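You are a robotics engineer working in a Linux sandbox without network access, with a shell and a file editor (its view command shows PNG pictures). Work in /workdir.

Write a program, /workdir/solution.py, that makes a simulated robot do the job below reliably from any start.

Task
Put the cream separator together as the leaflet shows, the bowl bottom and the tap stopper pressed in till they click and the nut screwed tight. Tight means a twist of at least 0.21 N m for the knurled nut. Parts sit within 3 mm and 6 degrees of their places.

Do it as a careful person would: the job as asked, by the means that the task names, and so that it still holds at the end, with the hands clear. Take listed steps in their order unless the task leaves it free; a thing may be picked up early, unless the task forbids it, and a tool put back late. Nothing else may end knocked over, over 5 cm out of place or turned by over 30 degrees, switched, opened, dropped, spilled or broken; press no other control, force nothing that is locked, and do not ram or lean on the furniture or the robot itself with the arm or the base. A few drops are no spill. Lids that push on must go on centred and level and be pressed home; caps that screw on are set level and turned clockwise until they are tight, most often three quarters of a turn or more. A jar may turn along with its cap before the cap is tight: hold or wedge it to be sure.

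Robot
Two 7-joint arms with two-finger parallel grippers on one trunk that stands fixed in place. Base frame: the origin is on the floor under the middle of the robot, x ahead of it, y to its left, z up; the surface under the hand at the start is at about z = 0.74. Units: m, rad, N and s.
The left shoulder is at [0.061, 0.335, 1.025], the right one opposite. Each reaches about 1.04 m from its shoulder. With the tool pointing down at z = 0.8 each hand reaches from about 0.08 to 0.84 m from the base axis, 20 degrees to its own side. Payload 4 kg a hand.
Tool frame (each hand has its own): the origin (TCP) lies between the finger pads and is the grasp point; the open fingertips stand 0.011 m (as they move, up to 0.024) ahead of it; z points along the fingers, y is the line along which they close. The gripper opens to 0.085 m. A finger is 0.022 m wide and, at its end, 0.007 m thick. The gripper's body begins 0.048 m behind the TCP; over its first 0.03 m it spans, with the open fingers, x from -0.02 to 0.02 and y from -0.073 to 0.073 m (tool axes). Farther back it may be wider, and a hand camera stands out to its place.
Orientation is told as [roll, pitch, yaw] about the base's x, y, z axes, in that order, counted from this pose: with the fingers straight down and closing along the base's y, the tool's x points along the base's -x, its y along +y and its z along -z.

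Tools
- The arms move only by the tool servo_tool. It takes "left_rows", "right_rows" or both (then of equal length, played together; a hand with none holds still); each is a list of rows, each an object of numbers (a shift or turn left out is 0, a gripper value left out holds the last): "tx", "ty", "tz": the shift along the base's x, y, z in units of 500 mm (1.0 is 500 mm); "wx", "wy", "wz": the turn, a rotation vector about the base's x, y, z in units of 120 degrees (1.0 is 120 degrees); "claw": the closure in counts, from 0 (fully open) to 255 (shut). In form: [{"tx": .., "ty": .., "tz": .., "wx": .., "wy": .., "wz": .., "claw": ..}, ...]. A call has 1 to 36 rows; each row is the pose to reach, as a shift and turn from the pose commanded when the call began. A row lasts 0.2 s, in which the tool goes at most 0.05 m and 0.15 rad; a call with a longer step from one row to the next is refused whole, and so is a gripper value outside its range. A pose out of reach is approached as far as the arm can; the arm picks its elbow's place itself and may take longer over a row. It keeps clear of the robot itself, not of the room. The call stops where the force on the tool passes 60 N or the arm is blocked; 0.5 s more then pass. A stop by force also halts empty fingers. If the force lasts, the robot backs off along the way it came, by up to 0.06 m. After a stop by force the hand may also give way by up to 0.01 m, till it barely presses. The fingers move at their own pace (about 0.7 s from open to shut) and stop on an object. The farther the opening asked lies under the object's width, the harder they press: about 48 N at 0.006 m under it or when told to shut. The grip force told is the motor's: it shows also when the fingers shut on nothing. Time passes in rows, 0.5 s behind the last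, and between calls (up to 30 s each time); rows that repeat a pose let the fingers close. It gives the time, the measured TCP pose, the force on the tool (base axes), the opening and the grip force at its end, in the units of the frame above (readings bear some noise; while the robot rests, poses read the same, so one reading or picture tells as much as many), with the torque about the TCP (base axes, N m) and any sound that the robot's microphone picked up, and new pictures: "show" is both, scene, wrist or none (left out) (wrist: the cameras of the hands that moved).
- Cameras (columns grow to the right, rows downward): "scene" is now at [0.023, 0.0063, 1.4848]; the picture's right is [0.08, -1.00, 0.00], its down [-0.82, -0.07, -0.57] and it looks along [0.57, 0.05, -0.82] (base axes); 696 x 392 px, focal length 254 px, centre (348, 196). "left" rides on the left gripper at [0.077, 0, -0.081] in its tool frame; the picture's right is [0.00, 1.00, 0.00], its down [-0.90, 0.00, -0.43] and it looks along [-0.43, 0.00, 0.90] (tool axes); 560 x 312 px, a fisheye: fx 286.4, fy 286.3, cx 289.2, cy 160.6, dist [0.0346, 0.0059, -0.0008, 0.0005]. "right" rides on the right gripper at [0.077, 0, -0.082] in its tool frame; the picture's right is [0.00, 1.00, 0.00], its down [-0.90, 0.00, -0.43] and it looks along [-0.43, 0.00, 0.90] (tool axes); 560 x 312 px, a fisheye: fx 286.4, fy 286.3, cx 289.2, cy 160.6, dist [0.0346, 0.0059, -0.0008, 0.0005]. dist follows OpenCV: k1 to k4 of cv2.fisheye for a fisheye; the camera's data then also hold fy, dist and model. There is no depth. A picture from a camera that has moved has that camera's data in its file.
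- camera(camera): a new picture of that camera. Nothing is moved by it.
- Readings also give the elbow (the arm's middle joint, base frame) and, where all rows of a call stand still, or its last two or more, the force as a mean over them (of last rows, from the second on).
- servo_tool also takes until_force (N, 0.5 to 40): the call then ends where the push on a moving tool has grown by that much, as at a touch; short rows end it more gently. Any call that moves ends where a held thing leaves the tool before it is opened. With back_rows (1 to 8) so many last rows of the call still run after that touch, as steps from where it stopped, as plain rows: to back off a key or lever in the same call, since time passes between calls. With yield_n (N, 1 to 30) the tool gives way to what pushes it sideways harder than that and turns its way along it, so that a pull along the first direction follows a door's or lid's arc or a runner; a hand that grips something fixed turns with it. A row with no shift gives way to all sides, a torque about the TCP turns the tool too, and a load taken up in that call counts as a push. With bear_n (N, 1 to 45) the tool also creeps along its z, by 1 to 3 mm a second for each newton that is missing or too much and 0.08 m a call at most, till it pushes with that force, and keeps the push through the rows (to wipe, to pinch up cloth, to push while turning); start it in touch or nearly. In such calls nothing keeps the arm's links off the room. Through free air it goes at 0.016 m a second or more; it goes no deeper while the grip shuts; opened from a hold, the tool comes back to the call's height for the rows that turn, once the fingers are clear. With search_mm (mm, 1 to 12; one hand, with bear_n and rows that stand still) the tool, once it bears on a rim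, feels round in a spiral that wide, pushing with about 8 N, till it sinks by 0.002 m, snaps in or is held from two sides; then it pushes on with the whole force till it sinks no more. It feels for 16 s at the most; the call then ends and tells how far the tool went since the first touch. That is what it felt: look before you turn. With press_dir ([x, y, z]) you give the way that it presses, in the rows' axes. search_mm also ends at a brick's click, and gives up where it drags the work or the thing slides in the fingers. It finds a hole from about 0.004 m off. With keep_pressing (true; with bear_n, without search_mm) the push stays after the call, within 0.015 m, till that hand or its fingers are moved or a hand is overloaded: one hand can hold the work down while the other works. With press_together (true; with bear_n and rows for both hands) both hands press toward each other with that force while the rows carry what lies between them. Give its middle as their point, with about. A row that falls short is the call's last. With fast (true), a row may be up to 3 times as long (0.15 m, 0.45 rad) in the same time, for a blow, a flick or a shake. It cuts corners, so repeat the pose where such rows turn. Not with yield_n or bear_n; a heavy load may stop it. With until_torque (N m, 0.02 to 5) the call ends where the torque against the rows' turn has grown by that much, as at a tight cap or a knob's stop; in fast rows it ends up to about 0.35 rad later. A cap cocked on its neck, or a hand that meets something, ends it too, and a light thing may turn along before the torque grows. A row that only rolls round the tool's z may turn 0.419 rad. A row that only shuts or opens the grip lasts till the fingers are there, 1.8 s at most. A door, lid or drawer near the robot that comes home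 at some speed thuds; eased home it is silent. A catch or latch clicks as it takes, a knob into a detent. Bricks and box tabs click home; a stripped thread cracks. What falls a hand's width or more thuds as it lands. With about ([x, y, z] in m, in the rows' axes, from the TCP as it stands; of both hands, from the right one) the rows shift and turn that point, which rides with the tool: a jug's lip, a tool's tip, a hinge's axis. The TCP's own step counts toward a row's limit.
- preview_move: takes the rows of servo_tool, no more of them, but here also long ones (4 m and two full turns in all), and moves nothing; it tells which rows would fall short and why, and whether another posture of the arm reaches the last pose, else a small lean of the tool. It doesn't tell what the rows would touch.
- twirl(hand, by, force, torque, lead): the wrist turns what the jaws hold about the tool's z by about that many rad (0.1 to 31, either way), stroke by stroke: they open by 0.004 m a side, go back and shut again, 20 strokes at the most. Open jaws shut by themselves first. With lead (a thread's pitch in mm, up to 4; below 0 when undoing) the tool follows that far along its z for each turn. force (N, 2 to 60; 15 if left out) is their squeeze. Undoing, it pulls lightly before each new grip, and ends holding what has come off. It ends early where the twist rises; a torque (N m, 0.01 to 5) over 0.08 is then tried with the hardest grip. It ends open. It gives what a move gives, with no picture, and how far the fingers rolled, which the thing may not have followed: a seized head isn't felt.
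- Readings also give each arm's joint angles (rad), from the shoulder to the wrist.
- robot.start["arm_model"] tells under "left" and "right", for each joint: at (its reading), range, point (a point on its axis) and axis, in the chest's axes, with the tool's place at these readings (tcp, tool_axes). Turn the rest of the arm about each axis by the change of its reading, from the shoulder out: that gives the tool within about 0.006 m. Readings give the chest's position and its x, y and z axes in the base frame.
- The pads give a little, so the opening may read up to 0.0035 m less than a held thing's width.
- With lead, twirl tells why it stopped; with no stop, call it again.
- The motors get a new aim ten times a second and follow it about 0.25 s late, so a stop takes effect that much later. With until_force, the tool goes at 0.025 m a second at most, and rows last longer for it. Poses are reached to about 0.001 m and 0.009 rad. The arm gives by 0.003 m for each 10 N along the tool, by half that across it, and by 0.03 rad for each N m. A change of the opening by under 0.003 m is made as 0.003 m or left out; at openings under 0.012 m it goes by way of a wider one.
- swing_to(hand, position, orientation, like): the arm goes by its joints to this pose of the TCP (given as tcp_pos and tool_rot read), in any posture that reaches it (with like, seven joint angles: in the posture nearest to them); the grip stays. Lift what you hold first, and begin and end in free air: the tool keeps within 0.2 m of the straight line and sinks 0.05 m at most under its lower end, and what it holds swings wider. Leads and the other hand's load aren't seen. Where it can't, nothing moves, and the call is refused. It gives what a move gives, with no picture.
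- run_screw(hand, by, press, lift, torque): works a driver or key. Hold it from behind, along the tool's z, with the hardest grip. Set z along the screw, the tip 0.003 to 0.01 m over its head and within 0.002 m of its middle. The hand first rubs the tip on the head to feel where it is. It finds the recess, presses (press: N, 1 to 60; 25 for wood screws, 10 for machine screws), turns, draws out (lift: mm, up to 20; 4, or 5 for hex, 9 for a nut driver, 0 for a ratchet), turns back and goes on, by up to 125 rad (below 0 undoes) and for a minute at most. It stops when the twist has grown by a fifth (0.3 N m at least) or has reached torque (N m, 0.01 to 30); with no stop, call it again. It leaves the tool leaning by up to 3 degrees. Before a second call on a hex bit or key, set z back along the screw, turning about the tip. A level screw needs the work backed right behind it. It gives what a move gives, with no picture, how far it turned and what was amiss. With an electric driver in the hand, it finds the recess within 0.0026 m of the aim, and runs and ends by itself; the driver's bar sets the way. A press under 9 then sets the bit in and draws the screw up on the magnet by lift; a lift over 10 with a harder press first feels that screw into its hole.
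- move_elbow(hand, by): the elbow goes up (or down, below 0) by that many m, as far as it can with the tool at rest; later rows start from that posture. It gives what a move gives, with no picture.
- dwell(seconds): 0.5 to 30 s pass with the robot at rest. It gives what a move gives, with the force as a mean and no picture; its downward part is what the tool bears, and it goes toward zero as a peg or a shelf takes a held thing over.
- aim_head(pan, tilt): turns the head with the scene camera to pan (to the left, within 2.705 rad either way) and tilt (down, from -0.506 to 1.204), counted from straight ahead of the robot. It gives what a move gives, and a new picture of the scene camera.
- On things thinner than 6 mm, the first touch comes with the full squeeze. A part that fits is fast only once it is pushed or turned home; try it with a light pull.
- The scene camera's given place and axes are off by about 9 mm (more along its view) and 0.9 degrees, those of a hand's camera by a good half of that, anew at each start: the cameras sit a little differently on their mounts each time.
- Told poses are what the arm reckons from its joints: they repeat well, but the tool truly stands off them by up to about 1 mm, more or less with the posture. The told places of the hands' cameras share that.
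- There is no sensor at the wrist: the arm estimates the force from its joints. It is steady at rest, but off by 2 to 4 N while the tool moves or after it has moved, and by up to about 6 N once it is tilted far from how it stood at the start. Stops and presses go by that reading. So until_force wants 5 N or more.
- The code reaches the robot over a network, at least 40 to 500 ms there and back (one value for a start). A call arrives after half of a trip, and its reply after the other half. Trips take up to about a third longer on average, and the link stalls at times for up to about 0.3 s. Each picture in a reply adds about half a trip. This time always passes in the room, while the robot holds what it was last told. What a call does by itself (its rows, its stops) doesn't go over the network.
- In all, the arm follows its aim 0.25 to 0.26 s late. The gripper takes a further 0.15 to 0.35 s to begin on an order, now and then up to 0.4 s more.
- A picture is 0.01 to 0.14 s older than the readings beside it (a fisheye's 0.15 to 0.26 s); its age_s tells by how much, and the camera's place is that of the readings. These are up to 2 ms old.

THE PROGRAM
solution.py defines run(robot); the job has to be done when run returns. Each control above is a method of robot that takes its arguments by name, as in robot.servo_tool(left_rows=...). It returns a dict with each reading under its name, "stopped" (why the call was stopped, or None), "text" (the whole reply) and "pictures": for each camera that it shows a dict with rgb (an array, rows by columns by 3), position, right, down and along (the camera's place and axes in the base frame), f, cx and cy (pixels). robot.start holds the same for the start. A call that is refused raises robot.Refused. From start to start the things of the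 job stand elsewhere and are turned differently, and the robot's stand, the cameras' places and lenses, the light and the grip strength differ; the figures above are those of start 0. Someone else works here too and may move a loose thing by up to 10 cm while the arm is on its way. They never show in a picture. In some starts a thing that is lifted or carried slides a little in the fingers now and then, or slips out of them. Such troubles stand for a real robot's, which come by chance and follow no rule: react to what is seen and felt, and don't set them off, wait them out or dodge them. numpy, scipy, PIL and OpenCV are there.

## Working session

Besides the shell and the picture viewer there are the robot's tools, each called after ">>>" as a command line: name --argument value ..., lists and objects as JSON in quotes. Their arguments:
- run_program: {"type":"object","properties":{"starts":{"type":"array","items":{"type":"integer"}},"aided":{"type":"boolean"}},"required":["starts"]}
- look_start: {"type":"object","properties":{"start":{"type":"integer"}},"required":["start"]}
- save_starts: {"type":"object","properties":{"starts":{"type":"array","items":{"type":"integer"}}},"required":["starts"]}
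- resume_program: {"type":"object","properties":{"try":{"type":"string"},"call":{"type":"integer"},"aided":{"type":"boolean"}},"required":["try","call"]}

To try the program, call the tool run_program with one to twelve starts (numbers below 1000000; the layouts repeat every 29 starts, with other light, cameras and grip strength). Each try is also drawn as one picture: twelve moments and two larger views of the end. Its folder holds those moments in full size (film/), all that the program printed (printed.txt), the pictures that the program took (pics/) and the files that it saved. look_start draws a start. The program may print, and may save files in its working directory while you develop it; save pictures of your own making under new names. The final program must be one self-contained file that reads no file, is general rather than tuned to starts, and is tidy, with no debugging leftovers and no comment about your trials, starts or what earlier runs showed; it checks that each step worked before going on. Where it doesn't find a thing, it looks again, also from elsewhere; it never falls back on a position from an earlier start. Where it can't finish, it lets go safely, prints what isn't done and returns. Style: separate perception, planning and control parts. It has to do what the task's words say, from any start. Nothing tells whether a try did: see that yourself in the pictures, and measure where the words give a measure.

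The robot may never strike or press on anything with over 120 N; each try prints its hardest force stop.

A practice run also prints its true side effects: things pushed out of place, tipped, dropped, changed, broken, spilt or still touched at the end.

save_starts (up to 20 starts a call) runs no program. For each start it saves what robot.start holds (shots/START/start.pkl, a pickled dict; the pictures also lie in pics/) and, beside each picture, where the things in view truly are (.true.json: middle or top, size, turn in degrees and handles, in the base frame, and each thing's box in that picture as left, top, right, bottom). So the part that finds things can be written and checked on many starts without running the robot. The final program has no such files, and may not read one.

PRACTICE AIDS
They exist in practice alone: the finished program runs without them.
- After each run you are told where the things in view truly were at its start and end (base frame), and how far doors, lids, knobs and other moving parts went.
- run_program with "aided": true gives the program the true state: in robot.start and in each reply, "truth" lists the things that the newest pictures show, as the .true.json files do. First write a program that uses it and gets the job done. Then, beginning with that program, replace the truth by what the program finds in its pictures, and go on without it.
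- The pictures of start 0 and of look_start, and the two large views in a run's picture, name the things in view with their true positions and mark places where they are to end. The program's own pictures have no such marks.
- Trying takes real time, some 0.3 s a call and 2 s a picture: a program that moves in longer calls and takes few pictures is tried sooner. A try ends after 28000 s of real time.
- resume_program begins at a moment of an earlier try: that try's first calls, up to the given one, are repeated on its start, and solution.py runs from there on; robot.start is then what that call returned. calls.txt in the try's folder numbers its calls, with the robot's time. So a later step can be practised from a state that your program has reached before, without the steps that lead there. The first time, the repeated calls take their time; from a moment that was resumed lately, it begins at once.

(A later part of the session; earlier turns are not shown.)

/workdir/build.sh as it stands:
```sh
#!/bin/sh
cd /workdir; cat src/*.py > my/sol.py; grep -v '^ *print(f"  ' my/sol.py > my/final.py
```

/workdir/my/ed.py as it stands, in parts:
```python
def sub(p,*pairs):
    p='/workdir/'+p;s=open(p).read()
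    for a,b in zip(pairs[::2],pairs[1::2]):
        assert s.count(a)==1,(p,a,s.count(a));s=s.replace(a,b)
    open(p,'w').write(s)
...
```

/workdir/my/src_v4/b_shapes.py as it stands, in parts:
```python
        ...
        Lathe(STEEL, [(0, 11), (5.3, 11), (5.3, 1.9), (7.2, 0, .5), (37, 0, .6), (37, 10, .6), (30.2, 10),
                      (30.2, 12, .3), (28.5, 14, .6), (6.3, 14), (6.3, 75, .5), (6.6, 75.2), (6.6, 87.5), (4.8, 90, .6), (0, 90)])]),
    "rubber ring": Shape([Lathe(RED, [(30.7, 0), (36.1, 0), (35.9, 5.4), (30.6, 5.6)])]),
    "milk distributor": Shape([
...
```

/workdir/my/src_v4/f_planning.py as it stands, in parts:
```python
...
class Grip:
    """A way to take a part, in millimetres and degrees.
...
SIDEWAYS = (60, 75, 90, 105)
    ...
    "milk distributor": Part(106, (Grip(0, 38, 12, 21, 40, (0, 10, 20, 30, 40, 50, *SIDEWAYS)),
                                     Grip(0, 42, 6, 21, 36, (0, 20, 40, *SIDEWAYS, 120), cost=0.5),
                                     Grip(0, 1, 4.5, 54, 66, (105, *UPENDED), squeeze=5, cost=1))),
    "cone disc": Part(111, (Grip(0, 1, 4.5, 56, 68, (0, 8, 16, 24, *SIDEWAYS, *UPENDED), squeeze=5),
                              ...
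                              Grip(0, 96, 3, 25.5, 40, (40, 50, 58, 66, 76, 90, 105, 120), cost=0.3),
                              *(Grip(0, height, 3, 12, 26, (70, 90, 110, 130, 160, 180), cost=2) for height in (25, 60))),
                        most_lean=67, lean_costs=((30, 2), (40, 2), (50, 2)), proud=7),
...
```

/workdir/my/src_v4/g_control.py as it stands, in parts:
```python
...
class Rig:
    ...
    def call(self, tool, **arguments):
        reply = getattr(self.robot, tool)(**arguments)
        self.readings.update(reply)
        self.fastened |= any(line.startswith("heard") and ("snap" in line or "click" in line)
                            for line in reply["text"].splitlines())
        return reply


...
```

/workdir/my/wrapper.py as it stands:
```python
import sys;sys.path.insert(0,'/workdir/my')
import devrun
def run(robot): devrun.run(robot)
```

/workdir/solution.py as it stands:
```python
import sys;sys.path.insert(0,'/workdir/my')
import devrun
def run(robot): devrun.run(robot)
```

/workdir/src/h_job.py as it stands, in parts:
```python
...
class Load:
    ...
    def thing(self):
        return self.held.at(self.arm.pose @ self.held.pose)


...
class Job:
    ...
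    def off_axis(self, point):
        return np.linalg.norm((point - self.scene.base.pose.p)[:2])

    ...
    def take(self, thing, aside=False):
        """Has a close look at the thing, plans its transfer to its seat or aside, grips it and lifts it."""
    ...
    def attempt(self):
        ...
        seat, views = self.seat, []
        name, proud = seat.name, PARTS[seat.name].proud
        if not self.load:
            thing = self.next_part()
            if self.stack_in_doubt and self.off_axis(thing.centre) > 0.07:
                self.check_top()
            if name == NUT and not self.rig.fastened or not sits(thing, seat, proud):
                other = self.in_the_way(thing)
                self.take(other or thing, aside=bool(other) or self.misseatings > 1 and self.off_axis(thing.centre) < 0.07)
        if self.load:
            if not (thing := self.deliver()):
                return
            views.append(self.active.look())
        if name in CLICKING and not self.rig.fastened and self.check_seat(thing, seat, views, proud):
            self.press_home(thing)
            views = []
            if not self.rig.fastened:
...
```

```bash
cd /workdir && python - <<'E'
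import sys;sys.path.insert(0,'my')
from ed import *
sub('src/b_shapes.py','''                      (30.2, 12, .3), (28.5, 14, .6), (6.3, 14), (6.3, 75, .5), (6.6, 75.2), (6.6, 87.5), (4.8, 90, .6), (0, 90)])]),''','''                      (30.2, 12, .3), (28.5, 14, .6), (6.3, 14), (6.3, 75, .5), (6.6, 75.2), (6.6, 87.5),
                      (4.8, 90, .6), (0, 90)])]),''')
sub('src/f_planning.py','''                              *(Grip(0, height, 3, 12, 26, (70, 90, 110, 130, 160, 180), cost=2) for height in (25, 60))),''','''                              *(Grip(0, z, 3, 12, 26, (70, 90, 110, 130, 160, 180), cost=2) for z in (25, 60))),''')
sub('src/f_planning.py','''                                     Grip(0, 42, 6, 21, 36, (0, 20, 40, *SIDEWAYS, 120), cost=0.5),
                                     Grip(0, 1, 4.5''','''                                   Grip(0, 42, 6, 21, 36, (0, 20, 40, *SIDEWAYS, 120), cost=0.5),
                                   Grip(0, 1, 4.5''')
sub('src/h_job.py','''                self.take(other or thing, aside=bool(other) or self.misseatings > 1 and self.off_axis(thing.centre) < 0.07)''','''                jammed = self.misseatings > 1 and self.off_axis(thing.centre) < 0.07
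                self.take(other or thing, aside=bool(other) or jammed)''')
sub('src/g_control.py','''                            for line in reply''','''                             for line in reply''')
E
./build.sh; awk 'length>120{print FILENAME":"FNR": "length}' my/final.py; cp my/final.py solution.py
```

```text
(no output)
```

>>> run_program --starts '[1015,1020,1023,1018]'

```text
start 1015: the program ran to its end; ended at 1155 s after 597 calls; force stops 0; side effects: none; picture: runs/028_start1015/film.png
truly, at the start (base frame, m): rubber ring middle [0.552, -0.4, 0.762], turned -91.0 degrees; milk distributor middle [0.695, 0.097, 0.765], turned -69.0 degrees; cone disc middle [0.38, -0.216, 0.77], turned -91.0 degrees; cone disc middle [0.378, -0.306, 0.77], turned -91.0 degrees; cone disc middle [0.376, -0.396, 0.77], turned -91.0 degrees; cone disc middle [0.468, -0.218, 0.77], turned -91.0 degrees; cone disc middle [0.466, -0.308, 0.77], turned -91.0 degrees; cone disc middle [0.464, -0.398, 0.77], turned -91.0 degrees; necked disc middle [0.554, -0.31, 0.776], turned -91.0 degrees; bowl hood middle [0.706, -0.307, 0.777], turned 7.0 degrees; skim milk spout middle [0.847, 0.098, 0.774], turned 170.0 degrees; cream spout middle [0.486, 0.167, 0.758], turned 177.0 degrees; float chamber middle [0.43, 0.329, 0.76], turned 94.0 degrees; milk tank middle [0.66, 0.465, 0.786], turned 3.0 degrees; milk float middle [0.719, -0.131, 0.752], turned -86.0 degrees; bowl bottom middle [0.412, -0.06, 0.762], turned -150.0 degrees
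truly, at the end (base frame, m): skim milk spout middle [0.575, 0.034, 0.865], turned -90.0 degrees; cream spout middle [0.554, 0.007, 0.91], turned -90.0 degrees; float chamber middle [0.576, 0.0, 0.941], turned 47.0 degrees; milk tank middle [0.575, 0.0, 1.0], turned -38.0 degrees; tap stopper middle [0.575, 0.0, 1.017], turned -89.0 degrees; drying board middle [0.511, -0.309, 0.76], turned -91.0 degrees
The separator is assembled.

start 1020: the program ran to its end; ended at 1389 s after 617 calls; force stops 0; side effects: none; picture: runs/028_start1020/film.png
truly, at the start (base frame, m): rubber ring middle [0.506, -0.447, 0.762], turned -92.0 degrees; milk distributor middle [0.663, -0.134, 0.765], turned -93.0 degrees; cone disc middle [0.336, -0.261, 0.77], turned -92.0 degrees; cone disc middle [0.333, -0.351, 0.77], turned -92.0 degrees; cone disc middle [0.33, -0.441, 0.77], turned -92.0 degrees; cone disc middle [0.424, -0.264, 0.77], turned -92.0 degrees; cone disc middle [0.421, -0.354, 0.77], turned -92.0 degrees; cone disc middle [0.418, -0.444, 0.77], turned -92.0 degrees; necked disc middle [0.509, -0.357, 0.776], turned -92.0 degrees; bowl hood middle [0.468, -0.158, 0.777], turned 154.0 degrees; skim milk spout middle [0.607, 0.143, 0.774], turned -104.0 degrees; cream spout middle [0.403, 0.118, 0.758], turned 21.0 degrees; float chamber middle [0.352, 0.3, 0.76], turned -92.0 degrees; milk tank middle [0.629, 0.353, 0.786], turned 89.0 degrees; milk float middle [0.395, -0.036, 0.752], turned 174.0 degrees; bowl bottom middle [0.683, -0.018, 0.762], turned 61.0 degrees
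truly, at the end (base frame, m): skim milk spout middle [0.526, -0.015, 0.865], turned -90.0 degrees; cream spout middle [0.504, -0.042, 0.91], turned -89.0 degrees; float chamber middle [0.525, -0.049, 0.941], turned -93.0 degrees; milk tank middle [0.525, -0.05, 1.0], turned 39.0 degrees; tap stopper middle [0.525, -0.05, 1.017], turned -129.0 degrees; drying board middle [0.466, -0.356, 0.76], turned -92.0 degrees
Step 12: the knurled nut is not where it was.
The separator is assembled.

start 1023: the program ran to its end; ended at 1229 s after 588 calls; force stops 0; side effects: none; picture: runs/028_start1023/film.png
truly, at the start (base frame, m): rubber ring middle [0.521, -0.335, 0.762], turned -90.0 degrees; milk distributor middle [0.689, -0.289, 0.765], turned -92.0 degrees; cone disc middle [0.345, -0.155, 0.77], turned -90.0 degrees; cone disc middle [0.345, -0.245, 0.77], turned -90.0 degrees; cone disc middle [0.345, -0.335, 0.77], turned -90.0 degrees; cone disc middle [0.433, -0.155, 0.77], turned -90.0 degrees; cone disc middle [0.433, -0.245, 0.77], turned -90.0 degrees; cone disc middle [0.433, -0.335, 0.77], turned -90.0 degrees; necked disc middle [0.521, -0.245, 0.776], turned -90.0 degrees; bowl hood middle [0.625, -0.179, 0.781], turned 131.0 degrees; skim milk spout middle [0.725, 0.171, 0.774], turned -141.0 degrees; cream spout middle [0.373, 0.318, 0.758], turned -81.0 degrees; float chamber middle [0.367, 0.517, 0.76], turned -2.0 degrees; milk tank middle [0.589, 0.441, 0.786], turned 7.0 degrees; milk float middle [0.35, 0.081, 0.752], turned 87.0 degrees; bowl bottom middle [0.472, -0.074, 0.768], turned -89.0 degrees
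truly, at the end (base frame, m): skim milk spout middle [0.526, 0.085, 0.865], turned -91.0 degrees; cream spout middle [0.504, 0.057, 0.91], turned -90.0 degrees; float chamber middle [0.525, 0.05, 0.941], turned -75.0 degrees; milk tank middle [0.526, 0.049, 1.0], turned -31.0 degrees; tap stopper middle [0.526, 0.049, 1.017], turned -129.0 degrees
The separator is assembled.

start 1018: the program ran to its end; ended at 1159 s after 592 calls; force stops 0; side effects: none; picture: runs/028_start1018/film.png
truly, at the start (base frame, m): rubber ring middle [0.671, -0.385, 0.762], turned -90.0 degrees; milk distributor middle [0.889, -0.034, 0.765], turned 171.0 degrees; cone disc middle [0.495, -0.205, 0.77], turned -90.0 degrees; cone disc middle [0.495, -0.295, 0.77], turned -90.0 degrees; cone disc middle [0.495, -0.385, 0.77], turned -90.0 degrees; cone disc middle [0.583, -0.205, 0.77], turned -90.0 degrees; cone disc middle [0.583, -0.295, 0.77], turned -90.0 degrees; cone disc middle [0.583, -0.385, 0.77], turned -90.0 degrees; necked disc middle [0.671, -0.295, 0.776], turned -90.0 degrees; bowl hood middle [0.814, -0.45, 0.776], turned 109.0 degrees; skim milk spout middle [0.878, 0.105, 0.774], turned -160.0 degrees; cream spout middle [0.557, 0.163, 0.758], turned 87.0 degrees; float chamber middle [0.52, 0.434, 0.76], turned 22.0 degrees; milk tank middle [0.758, 0.403, 0.786], turned 151.0 degrees; milk float middle [0.48, -0.106, 0.752], turned 166.0 degrees; bowl bottom middle [0.609, -0.124, 0.762], turned -99.0 degrees
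truly, at the end (base frame, m): skim milk spout middle [0.675, 0.034, 0.865], turned -90.0 degrees; cream spout middle [0.654, 0.008, 0.91], turned -90.0 degrees; float chamber middle [0.676, 0.001, 0.941], turned 12.0 degrees; milk tank middle [0.675, 0.0, 1.0], turned 121.0 degrees; tap stopper middle [0.675, 0.0, 1.017], turned 171.0 degrees
The separator is assembled.
```

```bash
cd /workdir && cmp solution.py my/final.py && cp solution.py my/fallback_028.py && ls runs | tail -5 && head -5 runs/028_start1015/calls.txt && grep -c . runs/028_start1015/calls.txt && grep -n -i -E "twirl|click|snap|crack|thud" runs/028_start1015/calls.txt | cut -c1-260
```

```text
027_start9
028_start1015
028_start1018
028_start1020
028_start1023
1 1.3 s servo_tool
2 7.4 s swing_to
3 8.5 s servo_tool
4 18.1 s swing_to
5 19.5 s servo_tool
597
392:392 708.7 s twirl
393:393 769.8 s twirl
394:394 837.2 s twirl
```

View /workdir/runs/028_start1020/film.png

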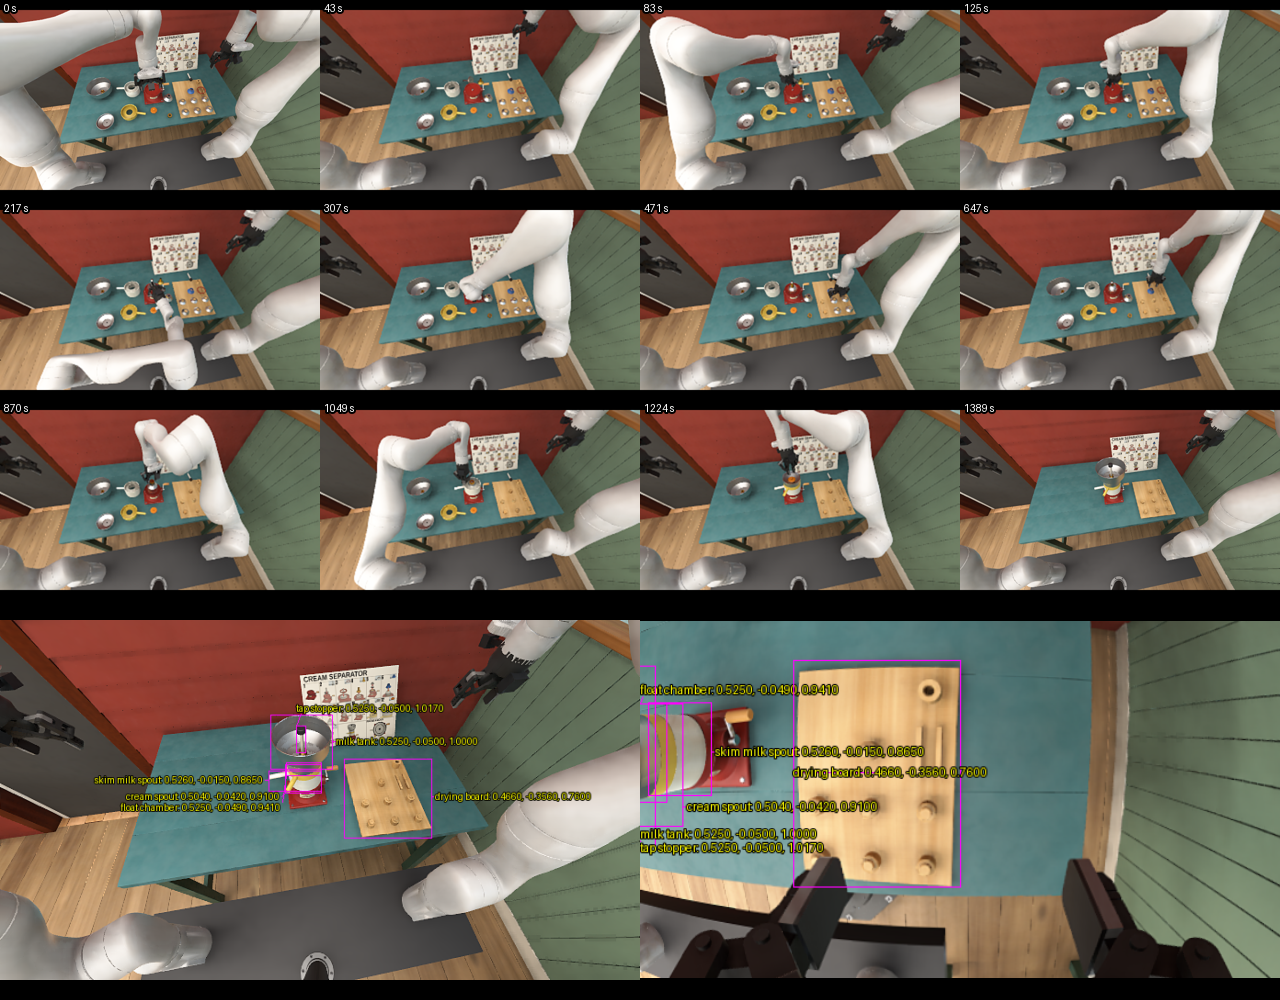

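```bash
cd /workdir && grep -h twirl runs/027_start{25,27,11}/log.txt | cut -c1-520; grep -h -o -E "heard[^|]{0,80}" runs/027_*/log.txt | sed 's/[0-9.]\+/N/g' | sort | uniq -c | sort -rn | head
```

```text
427 t873 w1352 twirl left {'by': 25, 'force': 20, 'torque': 0.35, 'lead': 1.2} p[625.   99.9 938.9] F[-1.1  0.1 -1.4] g47.3  fingers rolled: 15.882 strokes: 6
##   twirled: 5.2 
428 t934 w1534 twirl left {'by': 25, 'force': 20, 'torque': 0.35, 'lead': 1.2} p[624.9 100.1 937.2] F[-1.  -0.1 -1.5] g47.3  fingers rolled: 12.392 strokes: 5
##   twirled: 3.5 
429 t999 w1748 twirl left {'by': 25, 'force': 20, 'torque': 0.35, 'lead': 1.2} p[624.8 100.1 934.9] F[-0.3 -0.1 -0.9] g47.3 STOP the twist at the wrist rose to the torque asked for fingers rolled: 9.634 strokes: 6 stopped: the twist at the wrist rose to the torque asked for
##   twirled: 1.2 the twist at the wri
399 t726 w1209 twirl left {'by': 25, 'force': 20, 'torque': 0.35, 'lead': 1.2} p[525.3  50.  939.4] F[-1.6 -1.7 -0.2] g48.1  fingers rolled: 15.882 strokes: 6
##   twirled: 5.4 
400 t787 w1397 twirl left {'by': 25, 'force': 20, 'torque': 0.35, 'lead': 1.2} p[525.6  49.7 936.9] F[-3.6 -1.2  0.1] g48.1  fingers rolled: 12.566 strokes: 5
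##   twirled: 2.9 
401 t851 w1581 twirl left {'by': 25, 'force': 20, 'torque': 0.35, 'lead': 1.2} p[525.3  49.8 935.3] F[-3.2 -1.1  0.5] g47.6 STOP the twist at the wrist rose to the torque asked for fingers rolled: 9.634 strokes: 6 stopped: the twist at the wrist rose to the torque asked for
##   twirled: 1.3 the twist at the wri
429 t843 w1184 twirl right {'by': 25, 'force': 20, 'torque': 0.35, 'lead': 1.2} p[574.7  49.8 940. ] F[-0.2 -0.4 -0.9] g47.6  fingers rolled: 15.359 strokes: 6
##   twirled: 6.7 
430 t904 w1360 twirl right {'by': 25, 'force': 20, 'torque': 0.35, 'lead': 1.2} p[574.   49.7 938. ] F[-0.9 -0.3 -0.5] g47.6  fingers rolled: 12.566 strokes: 5
##   twirled: 4.7 
431 t972 w1546 twirl right {'by': 25, 'force': 20, 'torque': 0.35, 'lead': 1.2} p[574.3  49.6 935.2] F[ 0.   0.1 -1.1] g47.2 STOP the twist at the wrist rose to the torque asked for fingers rolled: 10.088 strokes: 6 stopped: the twist at the wrist rose to the torque asked for
##   twirled: 1.9 the twist at the wri
     16 heard: snap
      1 heard: thud
```

```bash
cd /workdir && cp my/wrapper.py solution.py
```

```text
(no output)
```

>>> run_program --starts '[2031,2032,2034,2037,2042,2043,2044,2045,2046,2047,2048,2049]' --aided true

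```text
start 2031: the program ran to its end; ended at 1499 s after 666 calls; force stops 0; side effects: none; picture: runs/029_start2031/film.png
truly, at the start (base frame, m): rubber ring middle [0.721, -0.487, 0.762], turned -90.0 degrees; milk distributor middle [0.836, -0.083, 0.765], turned 3.0 degrees; cone disc middle [0.545, -0.307, 0.77], turned -90.0 degrees; cone disc middle [0.545, -0.397, 0.77], turned -90.0 degrees; cone disc middle [0.545, -0.487, 0.77], turned -90.0 degrees; cone disc middle [0.633, -0.307, 0.77], turned -90.0 degrees; cone disc middle [0.633, -0.397, 0.77], turned -90.0 degrees; cone disc middle [0.633, -0.487, 0.77], turned -90.0 degrees; necked disc middle [0.721, -0.397, 0.776], turned -90.0 degrees; bowl hood middle [0.791, -0.201, 0.771], turned -142.0 degrees; skim milk spout middle [0.726, 0.115, 0.774], turned -178.0 degrees; cream spout middle [0.507, 0.155, 0.758], turned 50.0 degrees; float chamber middle [0.529, 0.347, 0.76], turned -100.0 degrees; milk tank middle [0.767, 0.345, 0.786], turned 153.0 degrees; milk float middle [0.647, -0.204, 0.752], turned 173.0 degrees; bowl bottom middle [0.498, -0.07, 0.762], turned 180.0 degrees
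truly, at the end (base frame, m): skim milk spout middle [0.675, -0.015, 0.865], turned -90.0 degrees; cream spout middle [0.654, -0.042, 0.91], turned -90.0 degrees; float chamber middle [0.675, -0.049, 0.941], turned -75.0 degrees; milk tank middle [0.675, -0.05, 1.0], turned 128.0 degrees; tap stopper middle [0.675, -0.05, 1.017], turned -177.0 degrees
The separator is assembled.

start 2032: the program ran to its end; ended at 1389 s after 640 calls; force stops 0; side effects: none; picture: runs/029_start2032/film.png
truly, at the start (base frame, m): rubber ring middle [0.521, -0.285, 0.762], turned -90.0 degrees; milk distributor middle [0.646, -0.025, 0.765], turned 91.0 degrees; cone disc middle [0.345, -0.105, 0.77], turned -90.0 degrees; cone disc middle [0.345, -0.195, 0.77], turned -90.0 degrees; cone disc middle [0.345, -0.285, 0.77], turned -90.0 degrees; cone disc middle [0.433, -0.105, 0.77], turned -90.0 degrees; cone disc middle [0.433, -0.195, 0.77], turned -90.0 degrees; cone disc middle [0.433, -0.285, 0.77], turned -90.0 degrees; necked disc middle [0.521, -0.195, 0.776], turned -90.0 degrees; bowl hood middle [0.618, -0.4, 0.771], turned 124.0 degrees; skim milk spout middle [0.654, 0.242, 0.774], turned 150.0 degrees; cream spout middle [0.378, 0.228, 0.758], turned 101.0 degrees; float chamber middle [0.349, 0.412, 0.76], turned 19.0 degrees; milk tank middle [0.557, 0.51, 0.786], turned -10.0 degrees; milk float middle [0.647, 0.074, 0.752], turned -43.0 degrees; bowl bottom middle [0.527, -0.056, 0.766], turned 90.0 degrees
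truly, at the end (base frame, m): skim milk spout middle [0.526, 0.135, 0.865], turned -91.0 degrees; cream spout middle [0.504, 0.107, 0.91], turned -91.0 degrees; float chamber middle [0.525, 0.1, 0.941], turned -17.0 degrees; milk tank middle [0.525, 0.1, 1.0], turned -58.0 degrees; tap stopper middle [0.525, 0.1, 1.017], turned -99.0 degrees
The separator is assembled.

start 2034: the program ran to its end; ended at 1361 s after 679 calls; force stops 0; side effects: none; picture: runs/029_start2034/film.png
truly, at the start (base frame, m): rubber ring middle [0.62, -0.418, 0.762], turned -86.0 degrees; milk distributor middle [0.734, 0.048, 0.765], turned -112.0 degrees; cone disc middle [0.433, -0.25, 0.77], turned -86.0 degrees; cone disc middle [0.439, -0.34, 0.77], turned -86.0 degrees; cone disc middle [0.445, -0.43, 0.77], turned -86.0 degrees; cone disc middle [0.521, -0.244, 0.77], turned -86.0 degrees; cone disc middle [0.527, -0.334, 0.77], turned -86.0 degrees; cone disc middle [0.533, -0.424, 0.77], turned -86.0 degrees; necked disc middle [0.614, -0.328, 0.776], turned -86.0 degrees; bowl hood middle [0.78, -0.109, 0.771], turned 117.0 degrees; skim milk spout middle [0.763, 0.184, 0.774], turned 173.0 degrees; cream spout middle [0.483, 0.173, 0.758], turned 145.0 degrees; float chamber middle [0.545, 0.387, 0.76], turned 91.0 degrees; milk tank middle [0.749, 0.374, 0.786], turned 169.0 degrees; milk float middle [0.471, -0.061, 0.752], turned 140.0 degrees; bowl bottom middle [0.82, -0.503, 0.761], turned -7.0 degrees
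truly, at the end (base frame, m): skim milk spout middle [0.625, 0.035, 0.865], turned -90.0 degrees; cream spout middle [0.605, 0.008, 0.91], turned -90.0 degrees; float chamber middle [0.626, 0.001, 0.941], turned 81.0 degrees; milk tank middle [0.625, 0.001, 1.0], turned 127.0 degrees; tap stopper middle [0.625, 0.001, 1.017], turned 65.0 degrees; drying board middle [0.571, -0.331, 0.76], turned -86.0 degrees
Step 2: the rubber ring does not sit right.
Step 2: the rubber ring slipped out of the fingers.
The separator is assembled.

start 2037: the program ran to its end; ended at 1262 s after 632 calls; force stops 0; side effects: none; picture: runs/029_start2037/film.png
truly, at the start (base frame, m): rubber ring middle [0.561, -0.403, 0.762], turned -96.0 degrees; milk distributor middle [0.736, -0.006, 0.765], turned 92.0 degrees; cone disc middle [0.405, -0.205, 0.77], turned -96.0 degrees; cone disc middle [0.396, -0.295, 0.77], turned -96.0 degrees; cone disc middle [0.386, -0.384, 0.77], turned -96.0 degrees; cone disc middle [0.493, -0.215, 0.77], turned -96.0 degrees; cone disc middle [0.483, -0.304, 0.77], turned -96.0 degrees; cone disc middle [0.474, -0.394, 0.77], turned -96.0 degrees; necked disc middle [0.571, -0.314, 0.776], turned -96.0 degrees; bowl hood middle [0.723, -0.248, 0.778], turned -29.0 degrees; skim milk spout middle [0.786, 0.145, 0.774], turned -161.0 degrees; cream spout middle [0.442, 0.133, 0.758], turned -132.0 degrees; float chamber middle [0.383, 0.36, 0.76], turned 158.0 degrees; milk tank middle [0.603, 0.424, 0.786], turned -139.0 degrees; milk float middle [0.619, 0.156, 0.752], turned 50.0 degrees; bowl bottom middle [0.511, -0.122, 0.767], turned -64.0 degrees
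truly, at the end (base frame, m): skim milk spout middle [0.575, 0.035, 0.865], turned -90.0 degrees; cream spout middle [0.555, 0.007, 0.91], turned -91.0 degrees; float chamber middle [0.576, 0.001, 0.941], turned 104.0 degrees; milk tank middle [0.575, 0.0, 1.0], turned 172.0 degrees; tap stopper middle [0.575, 0.0, 1.017], turned -83.0 degrees; drying board middle [0.527, -0.309, 0.76], turned -96.0 degrees
Step 15: the float chamber is not where it was.
The separator is assembled.

start 2042: the program ran to its end; ended at 1744 s after 770 calls; force stops 0; side effects: none; picture: runs/029_start2042/film.png
truly, at the start (base frame, m): rubber ring middle [0.667, -0.349, 0.762], turned -88.0 degrees; milk distributor middle [0.63, -0.069, 0.765], turned 80.0 degrees; cone disc middle [0.487, -0.174, 0.77], turned -88.0 degrees; cone disc middle [0.489, -0.264, 0.77], turned -88.0 degrees; cone disc middle [0.492, -0.354, 0.77], turned -88.0 degrees; cone disc middle [0.575, -0.172, 0.77], turned -88.0 degrees; cone disc middle [0.577, -0.262, 0.77], turned -88.0 degrees; cone disc middle [0.58, -0.352, 0.77], turned -88.0 degrees; necked disc middle [0.665, -0.259, 0.776], turned -88.0 degrees; bowl hood middle [0.78, -0.273, 0.781], turned 104.0 degrees; skim milk spout middle [0.887, 0.105, 0.774], turned -139.0 degrees; cream spout middle [0.52, 0.21, 0.758], turned -92.0 degrees; float chamber middle [0.524, 0.412, 0.76], turned 163.0 degrees; milk tank middle [0.755, 0.406, 0.786], turned 21.0 degrees; milk float middle [0.477, 0.05, 0.752], turned -12.0 degrees; bowl bottom middle [0.5, -0.05, 0.762], turned 174.0 degrees
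truly, at the end (base frame, m): skim milk spout middle [0.676, 0.084, 0.865], turned -90.0 degrees; cream spout middle [0.654, 0.058, 0.91], turned -89.0 degrees; float chamber middle [0.675, 0.05, 0.941], turned 92.0 degrees; milk tank middle [0.675, 0.05, 1.0], turned -7.0 degrees; tap stopper middle [0.675, 0.05, 1.017], turned -111.0 degrees
Step 1: the arm was stopped on its way.
Step 1: the arm was stopped on its way.
Step 1: the arm was stopped on its way.
Step 2: the rubber ring slipped out of the fingers.
Step 8: the cone disc does not sit right.
The separator is assembled.

start 2043: the program ran to its end; ended at 1332 s after 628 calls; force stops 0; side effects: none; picture: runs/029_start2043/film.png
truly, at the start (base frame, m): rubber ring middle [0.571, -0.485, 0.762], turned -90.0 degrees; milk distributor middle [0.709, -0.048, 0.765], turned -23.0 degrees; cone disc middle [0.395, -0.305, 0.77], turned -90.0 degrees; cone disc middle [0.395, -0.395, 0.77], turned -90.0 degrees; cone disc middle [0.395, -0.485, 0.77], turned -90.0 degrees; cone disc middle [0.483, -0.305, 0.77], turned -90.0 degrees; cone disc middle [0.483, -0.395, 0.77], turned -90.0 degrees; cone disc middle [0.483, -0.485, 0.77], turned -90.0 degrees; necked disc middle [0.571, -0.395, 0.776], turned -90.0 degrees; bowl hood middle [0.708, -0.274, 0.777], turned -44.0 degrees; skim milk spout middle [0.724, 0.072, 0.774], turned -175.0 degrees; cream spout middle [0.473, 0.132, 0.758], turned -2.0 degrees; float chamber middle [0.46, 0.362, 0.76], turned 91.0 degrees; milk tank middle [0.737, 0.294, 0.786], turned -118.0 degrees; milk float middle [0.379, -0.172, 0.752], turned 163.0 degrees; bowl bottom middle [0.562, -0.575, 0.762], turned 6.0 degrees
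truly, at the end (base frame, m): skim milk spout middle [0.575, -0.065, 0.865], turned -90.0 degrees; cream spout middle [0.555, -0.093, 0.91], turned -89.0 degrees; float chamber middle [0.576, -0.101, 0.941], turned 76.0 degrees; milk tank middle [0.575, -0.1, 1.0], turned -158.0 degrees; tap stopper middle [0.575, -0.1, 1.017], turned -173.0 degrees; drying board middle [0.527, -0.395, 0.76], turned -90.0 degrees
The separator is assembled.

start 2044: the program ran to its end; ended at 1380 s after 705 calls; force stops 0; side effects: none; picture: runs/029_start2044/film.png
truly, at the start (base frame, m): rubber ring middle [0.653, -0.361, 0.762], turned -91.0 degrees; milk distributor middle [0.82, -0.394, 0.765], turned -77.0 degrees; cone disc middle [0.481, -0.177, 0.77], turned -91.0 degrees; cone disc middle [0.479, -0.267, 0.77], turned -91.0 degrees; cone disc middle [0.477, -0.357, 0.77], turned -91.0 degrees; cone disc middle [0.569, -0.179, 0.77], turned -91.0 degrees; cone disc middle [0.567, -0.269, 0.77], turned -91.0 degrees; cone disc middle [0.565, -0.359, 0.77], turned -91.0 degrees; necked disc middle [0.655, -0.271, 0.776], turned -91.0 degrees; bowl hood middle [0.743, -0.273, 0.781], turned -91.0 degrees; skim milk spout middle [0.85, 0.184, 0.774], turned 103.0 degrees; cream spout middle [0.547, 0.252, 0.758], turned -33.0 degrees; float chamber middle [0.582, 0.532, 0.76], turned 35.0 degrees; milk tank middle [0.878, 0.438, 0.786], turned -37.0 degrees; milk float middle [0.806, 0.028, 0.752], turned -125.0 degrees; bowl bottom middle [0.549, 0.025, 0.762], turned 44.0 degrees
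truly, at the end (base frame, m): skim milk spout middle [0.675, 0.085, 0.865], turned -90.0 degrees; cream spout middle [0.653, 0.058, 0.91], turned -90.0 degrees; float chamber middle [0.674, 0.05, 0.941], turned -53.0 degrees; milk tank middle [0.673, 0.051, 1.0], turned -112.0 degrees; tap stopper middle [0.673, 0.051, 1.017], turned -79.0 degrees
Step 15: the float chamber slipped out of the fingers.
Step 18: the tap stopper caught on its way down.
The separator is assembled.

start 2045: the program ran to its end; ended at 1262 s after 665 calls; force stops 0; side effects: none; picture: runs/029_start2045/film.png
truly, at the start (base frame, m): rubber ring middle [0.603, -0.378, 0.762], turned -92.0 degrees; milk distributor middle [0.688, -0.485, 0.765], turned 19.0 degrees; cone disc middle [0.434, -0.192, 0.77], turned -92.0 degrees; cone disc middle [0.431, -0.282, 0.77], turned -92.0 degrees; cone disc middle [0.427, -0.371, 0.77], turned -92.0 degrees; cone disc middle [0.522, -0.195, 0.77], turned -92.0 degrees; cone disc middle [0.519, -0.285, 0.77], turned -92.0 degrees; cone disc middle [0.515, -0.375, 0.77], turned -92.0 degrees; necked disc middle [0.607, -0.288, 0.776], turned -92.0 degrees; bowl hood middle [0.621, -0.203, 0.781], turned -7.0 degrees; skim milk spout middle [0.78, 0.2, 0.774], turned 106.0 degrees; cream spout middle [0.491, 0.178, 0.758], turned -28.0 degrees; float chamber middle [0.473, 0.374, 0.76], turned 70.0 degrees; milk tank middle [0.693, 0.449, 0.786], turned -171.0 degrees; milk float middle [0.463, -0.053, 0.752], turned 133.0 degrees; bowl bottom middle [0.716, -0.062, 0.762], turned 81.0 degrees
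truly, at the end (base frame, m): skim milk spout middle [0.625, 0.035, 0.865], turned -90.0 degrees; cream spout middle [0.604, 0.007, 0.91], turned -90.0 degrees; float chamber middle [0.625, 0.001, 0.941], turned 51.0 degrees; milk tank middle [0.625, 0.0, 1.0], turned 141.0 degrees; tap stopper middle [0.625, 0.0, 1.017], turned -112.0 degrees
The separator is assembled.

start 2046: the program ran to its end; ended at 1481 s after 671 calls; force stops 0; side effects: none; picture: runs/029_start2046/film.png
truly, at the start (base frame, m): rubber ring middle [0.571, -0.285, 0.762], turned -90.0 degrees; milk distributor middle [0.621, -0.055, 0.773], turned -76.0 degrees; cone disc middle [0.395, -0.105, 0.77], turned -90.0 degrees; cone disc middle [0.395, -0.195, 0.77], turned -90.0 degrees; cone disc middle [0.395, -0.285, 0.77], turned -90.0 degrees; cone disc middle [0.483, -0.105, 0.77], turned -90.0 degrees; cone disc middle [0.483, -0.195, 0.77], turned -90.0 degrees; cone disc middle [0.483, -0.285, 0.77], turned -90.0 degrees; necked disc middle [0.571, -0.195, 0.776], turned -90.0 degrees; bowl hood middle [0.723, -0.319, 0.776], turned 93.0 degrees; skim milk spout middle [0.747, 0.152, 0.774], turned 99.0 degrees; cream spout middle [0.497, 0.277, 0.758], turned -36.0 degrees; float chamber middle [0.511, 0.494, 0.76], turned -115.0 degrees; milk tank middle [0.744, 0.389, 0.786], turned 71.0 degrees; milk float middle [0.404, 0.092, 0.752], turned 7.0 degrees; bowl bottom middle [0.469, -0.014, 0.762], turned -179.0 degrees
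truly, at the end (base frame, m): skim milk spout middle [0.575, 0.134, 0.865], turned -89.0 degrees; cream spout middle [0.555, 0.107, 0.91], turned -90.0 degrees; float chamber middle [0.577, 0.101, 0.941], turned -163.0 degrees; milk tank middle [0.576, 0.1, 1.0], turned 37.0 degrees; tap stopper middle [0.576, 0.1, 1.017], turned -69.0 degrees
Step 12: the knurled nut is not where it was.
The separator is assembled.

start 2047: the program ran to its end; ended at 1433 s after 676 calls; force stops 0; side effects: none; picture: runs/029_start2047/film.png
truly, at the start (base frame, m): rubber ring middle [0.581, -0.456, 0.762], turned -89.0 degrees; milk distributor middle [0.695, -0.206, 0.77], turned 79.0 degrees; cone disc middle [0.403, -0.279, 0.77], turned -89.0 degrees; cone disc middle [0.404, -0.369, 0.77], turned -89.0 degrees; cone disc middle [0.405, -0.459, 0.77], turned -89.0 degrees; cone disc middle [0.491, -0.277, 0.77], turned -89.0 degrees; cone disc middle [0.492, -0.367, 0.77], turned -89.0 degrees; cone disc middle [0.493, -0.457, 0.77], turned -89.0 degrees; necked disc middle [0.58, -0.366, 0.776], turned -89.0 degrees; bowl hood middle [0.677, -0.447, 0.781], turned -89.0 degrees; skim milk spout middle [0.748, 0.1, 0.774], turned -178.0 degrees; cream spout middle [0.447, 0.105, 0.758], turned 26.0 degrees; float chamber middle [0.434, 0.315, 0.76], turned 160.0 degrees; milk tank middle [0.661, 0.376, 0.786], turned 107.0 degrees; milk float middle [0.401, -0.079, 0.752], turned 115.0 degrees; bowl bottom middle [0.704, -0.072, 0.762], turned 63.0 degrees
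truly, at the end (base frame, m): skim milk spout middle [0.575, -0.015, 0.865], turned -91.0 degrees; cream spout middle [0.553, -0.042, 0.91], turned -89.0 degrees; float chamber middle [0.574, -0.048, 0.941], turned 143.0 degrees; milk tank middle [0.573, -0.047, 1.0], turned 68.0 degrees; tap stopper middle [0.573, -0.047, 1.017], turned -64.0 degrees; drying board middle [0.537, -0.367, 0.76], turned -89.0 degrees
Step 11: the bowl hood slipped out of the fingers.
Step 18: the tap stopper is not fast.
The separator is assembled.

start 2048: the program ran to its end; ended at 1178 s after 627 calls; force stops 0; side effects: none; picture: runs/029_start2048/film.png
truly, at the start (base frame, m): rubber ring middle [0.616, -0.342, 0.762], turned -88.0 degrees; milk distributor middle [0.768, -0.394, 0.765], turned 81.0 degrees; cone disc middle [0.432, -0.169, 0.77], turned -88.0 degrees; cone disc middle [0.436, -0.259, 0.77], turned -88.0 degrees; cone disc middle [0.44, -0.349, 0.77], turned -88.0 degrees; cone disc middle [0.52, -0.166, 0.77], turned -88.0 degrees; cone disc middle [0.524, -0.256, 0.77], turned -88.0 degrees; cone disc middle [0.528, -0.346, 0.77], turned -88.0 degrees; necked disc middle [0.612, -0.252, 0.776], turned -88.0 degrees; bowl hood middle [0.7, -0.248, 0.781], turned -88.0 degrees; skim milk spout middle [0.72, 0.2, 0.774], turned -6.0 degrees; cream spout middle [0.459, 0.185, 0.758], turned 7.0 degrees; float chamber middle [0.52, 0.405, 0.76], turned -117.0 degrees; milk tank middle [0.794, 0.423, 0.786], turned 9.0 degrees; milk float middle [0.508, -0.068, 0.752], turned 177.0 degrees; bowl bottom middle [0.82, -0.023, 0.762], turned -88.0 degrees
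truly, at the end (base frame, m): skim milk spout middle [0.625, 0.084, 0.865], turned -89.0 degrees; cream spout middle [0.604, 0.058, 0.91], turned -90.0 degrees; float chamber middle [0.626, 0.049, 0.941], turned -157.0 degrees; milk tank middle [0.625, 0.05, 1.0], turned -35.0 degrees; tap stopper middle [0.625, 0.05, 1.017], turned 85.0 degrees
The separator is assembled.

start 2049: the program ran to its end; ended at 1246 s after 631 calls; force stops 0; side effects: none; picture: runs/029_start2049/film.png
truly, at the start (base frame, m): rubber ring middle [0.571, -0.335, 0.762], turned -90.0 degrees; milk distributor middle [0.581, -0.15, 0.775], turned 57.0 degrees; cone disc middle [0.395, -0.155, 0.77], turned -90.0 degrees; cone disc middle [0.395, -0.245, 0.77], turned -90.0 degrees; cone disc middle [0.395, -0.335, 0.77], turned -90.0 degrees; cone disc middle [0.483, -0.155, 0.77], turned -90.0 degrees; cone disc middle [0.483, -0.245, 0.77], turned -90.0 degrees; cone disc middle [0.483, -0.335, 0.77], turned -90.0 degrees; necked disc middle [0.571, -0.245, 0.776], turned -90.0 degrees; bowl hood middle [0.653, -0.469, 0.771], turned -161.0 degrees; skim milk spout middle [0.726, 0.098, 0.774], turned 59.0 degrees; cream spout middle [0.405, 0.212, 0.758], turned 125.0 degrees; float chamber middle [0.504, 0.425, 0.76], turned -34.0 degrees; milk tank middle [0.763, 0.4, 0.786], turned 92.0 degrees; milk float middle [0.507, -0.053, 0.752], turned -17.0 degrees; bowl bottom middle [0.775, -0.328, 0.762], turned 0.0 degrees
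truly, at the end (base frame, m): skim milk spout middle [0.575, 0.084, 0.865], turned -89.0 degrees; cream spout middle [0.555, 0.057, 0.91], turned -89.0 degrees; float chamber middle [0.575, 0.049, 0.941], turned -64.0 degrees; milk tank middle [0.575, 0.049, 1.0], turned 61.0 degrees; tap stopper middle [0.575, 0.049, 1.017], turned -142.0 degrees
The separator is assembled.
```

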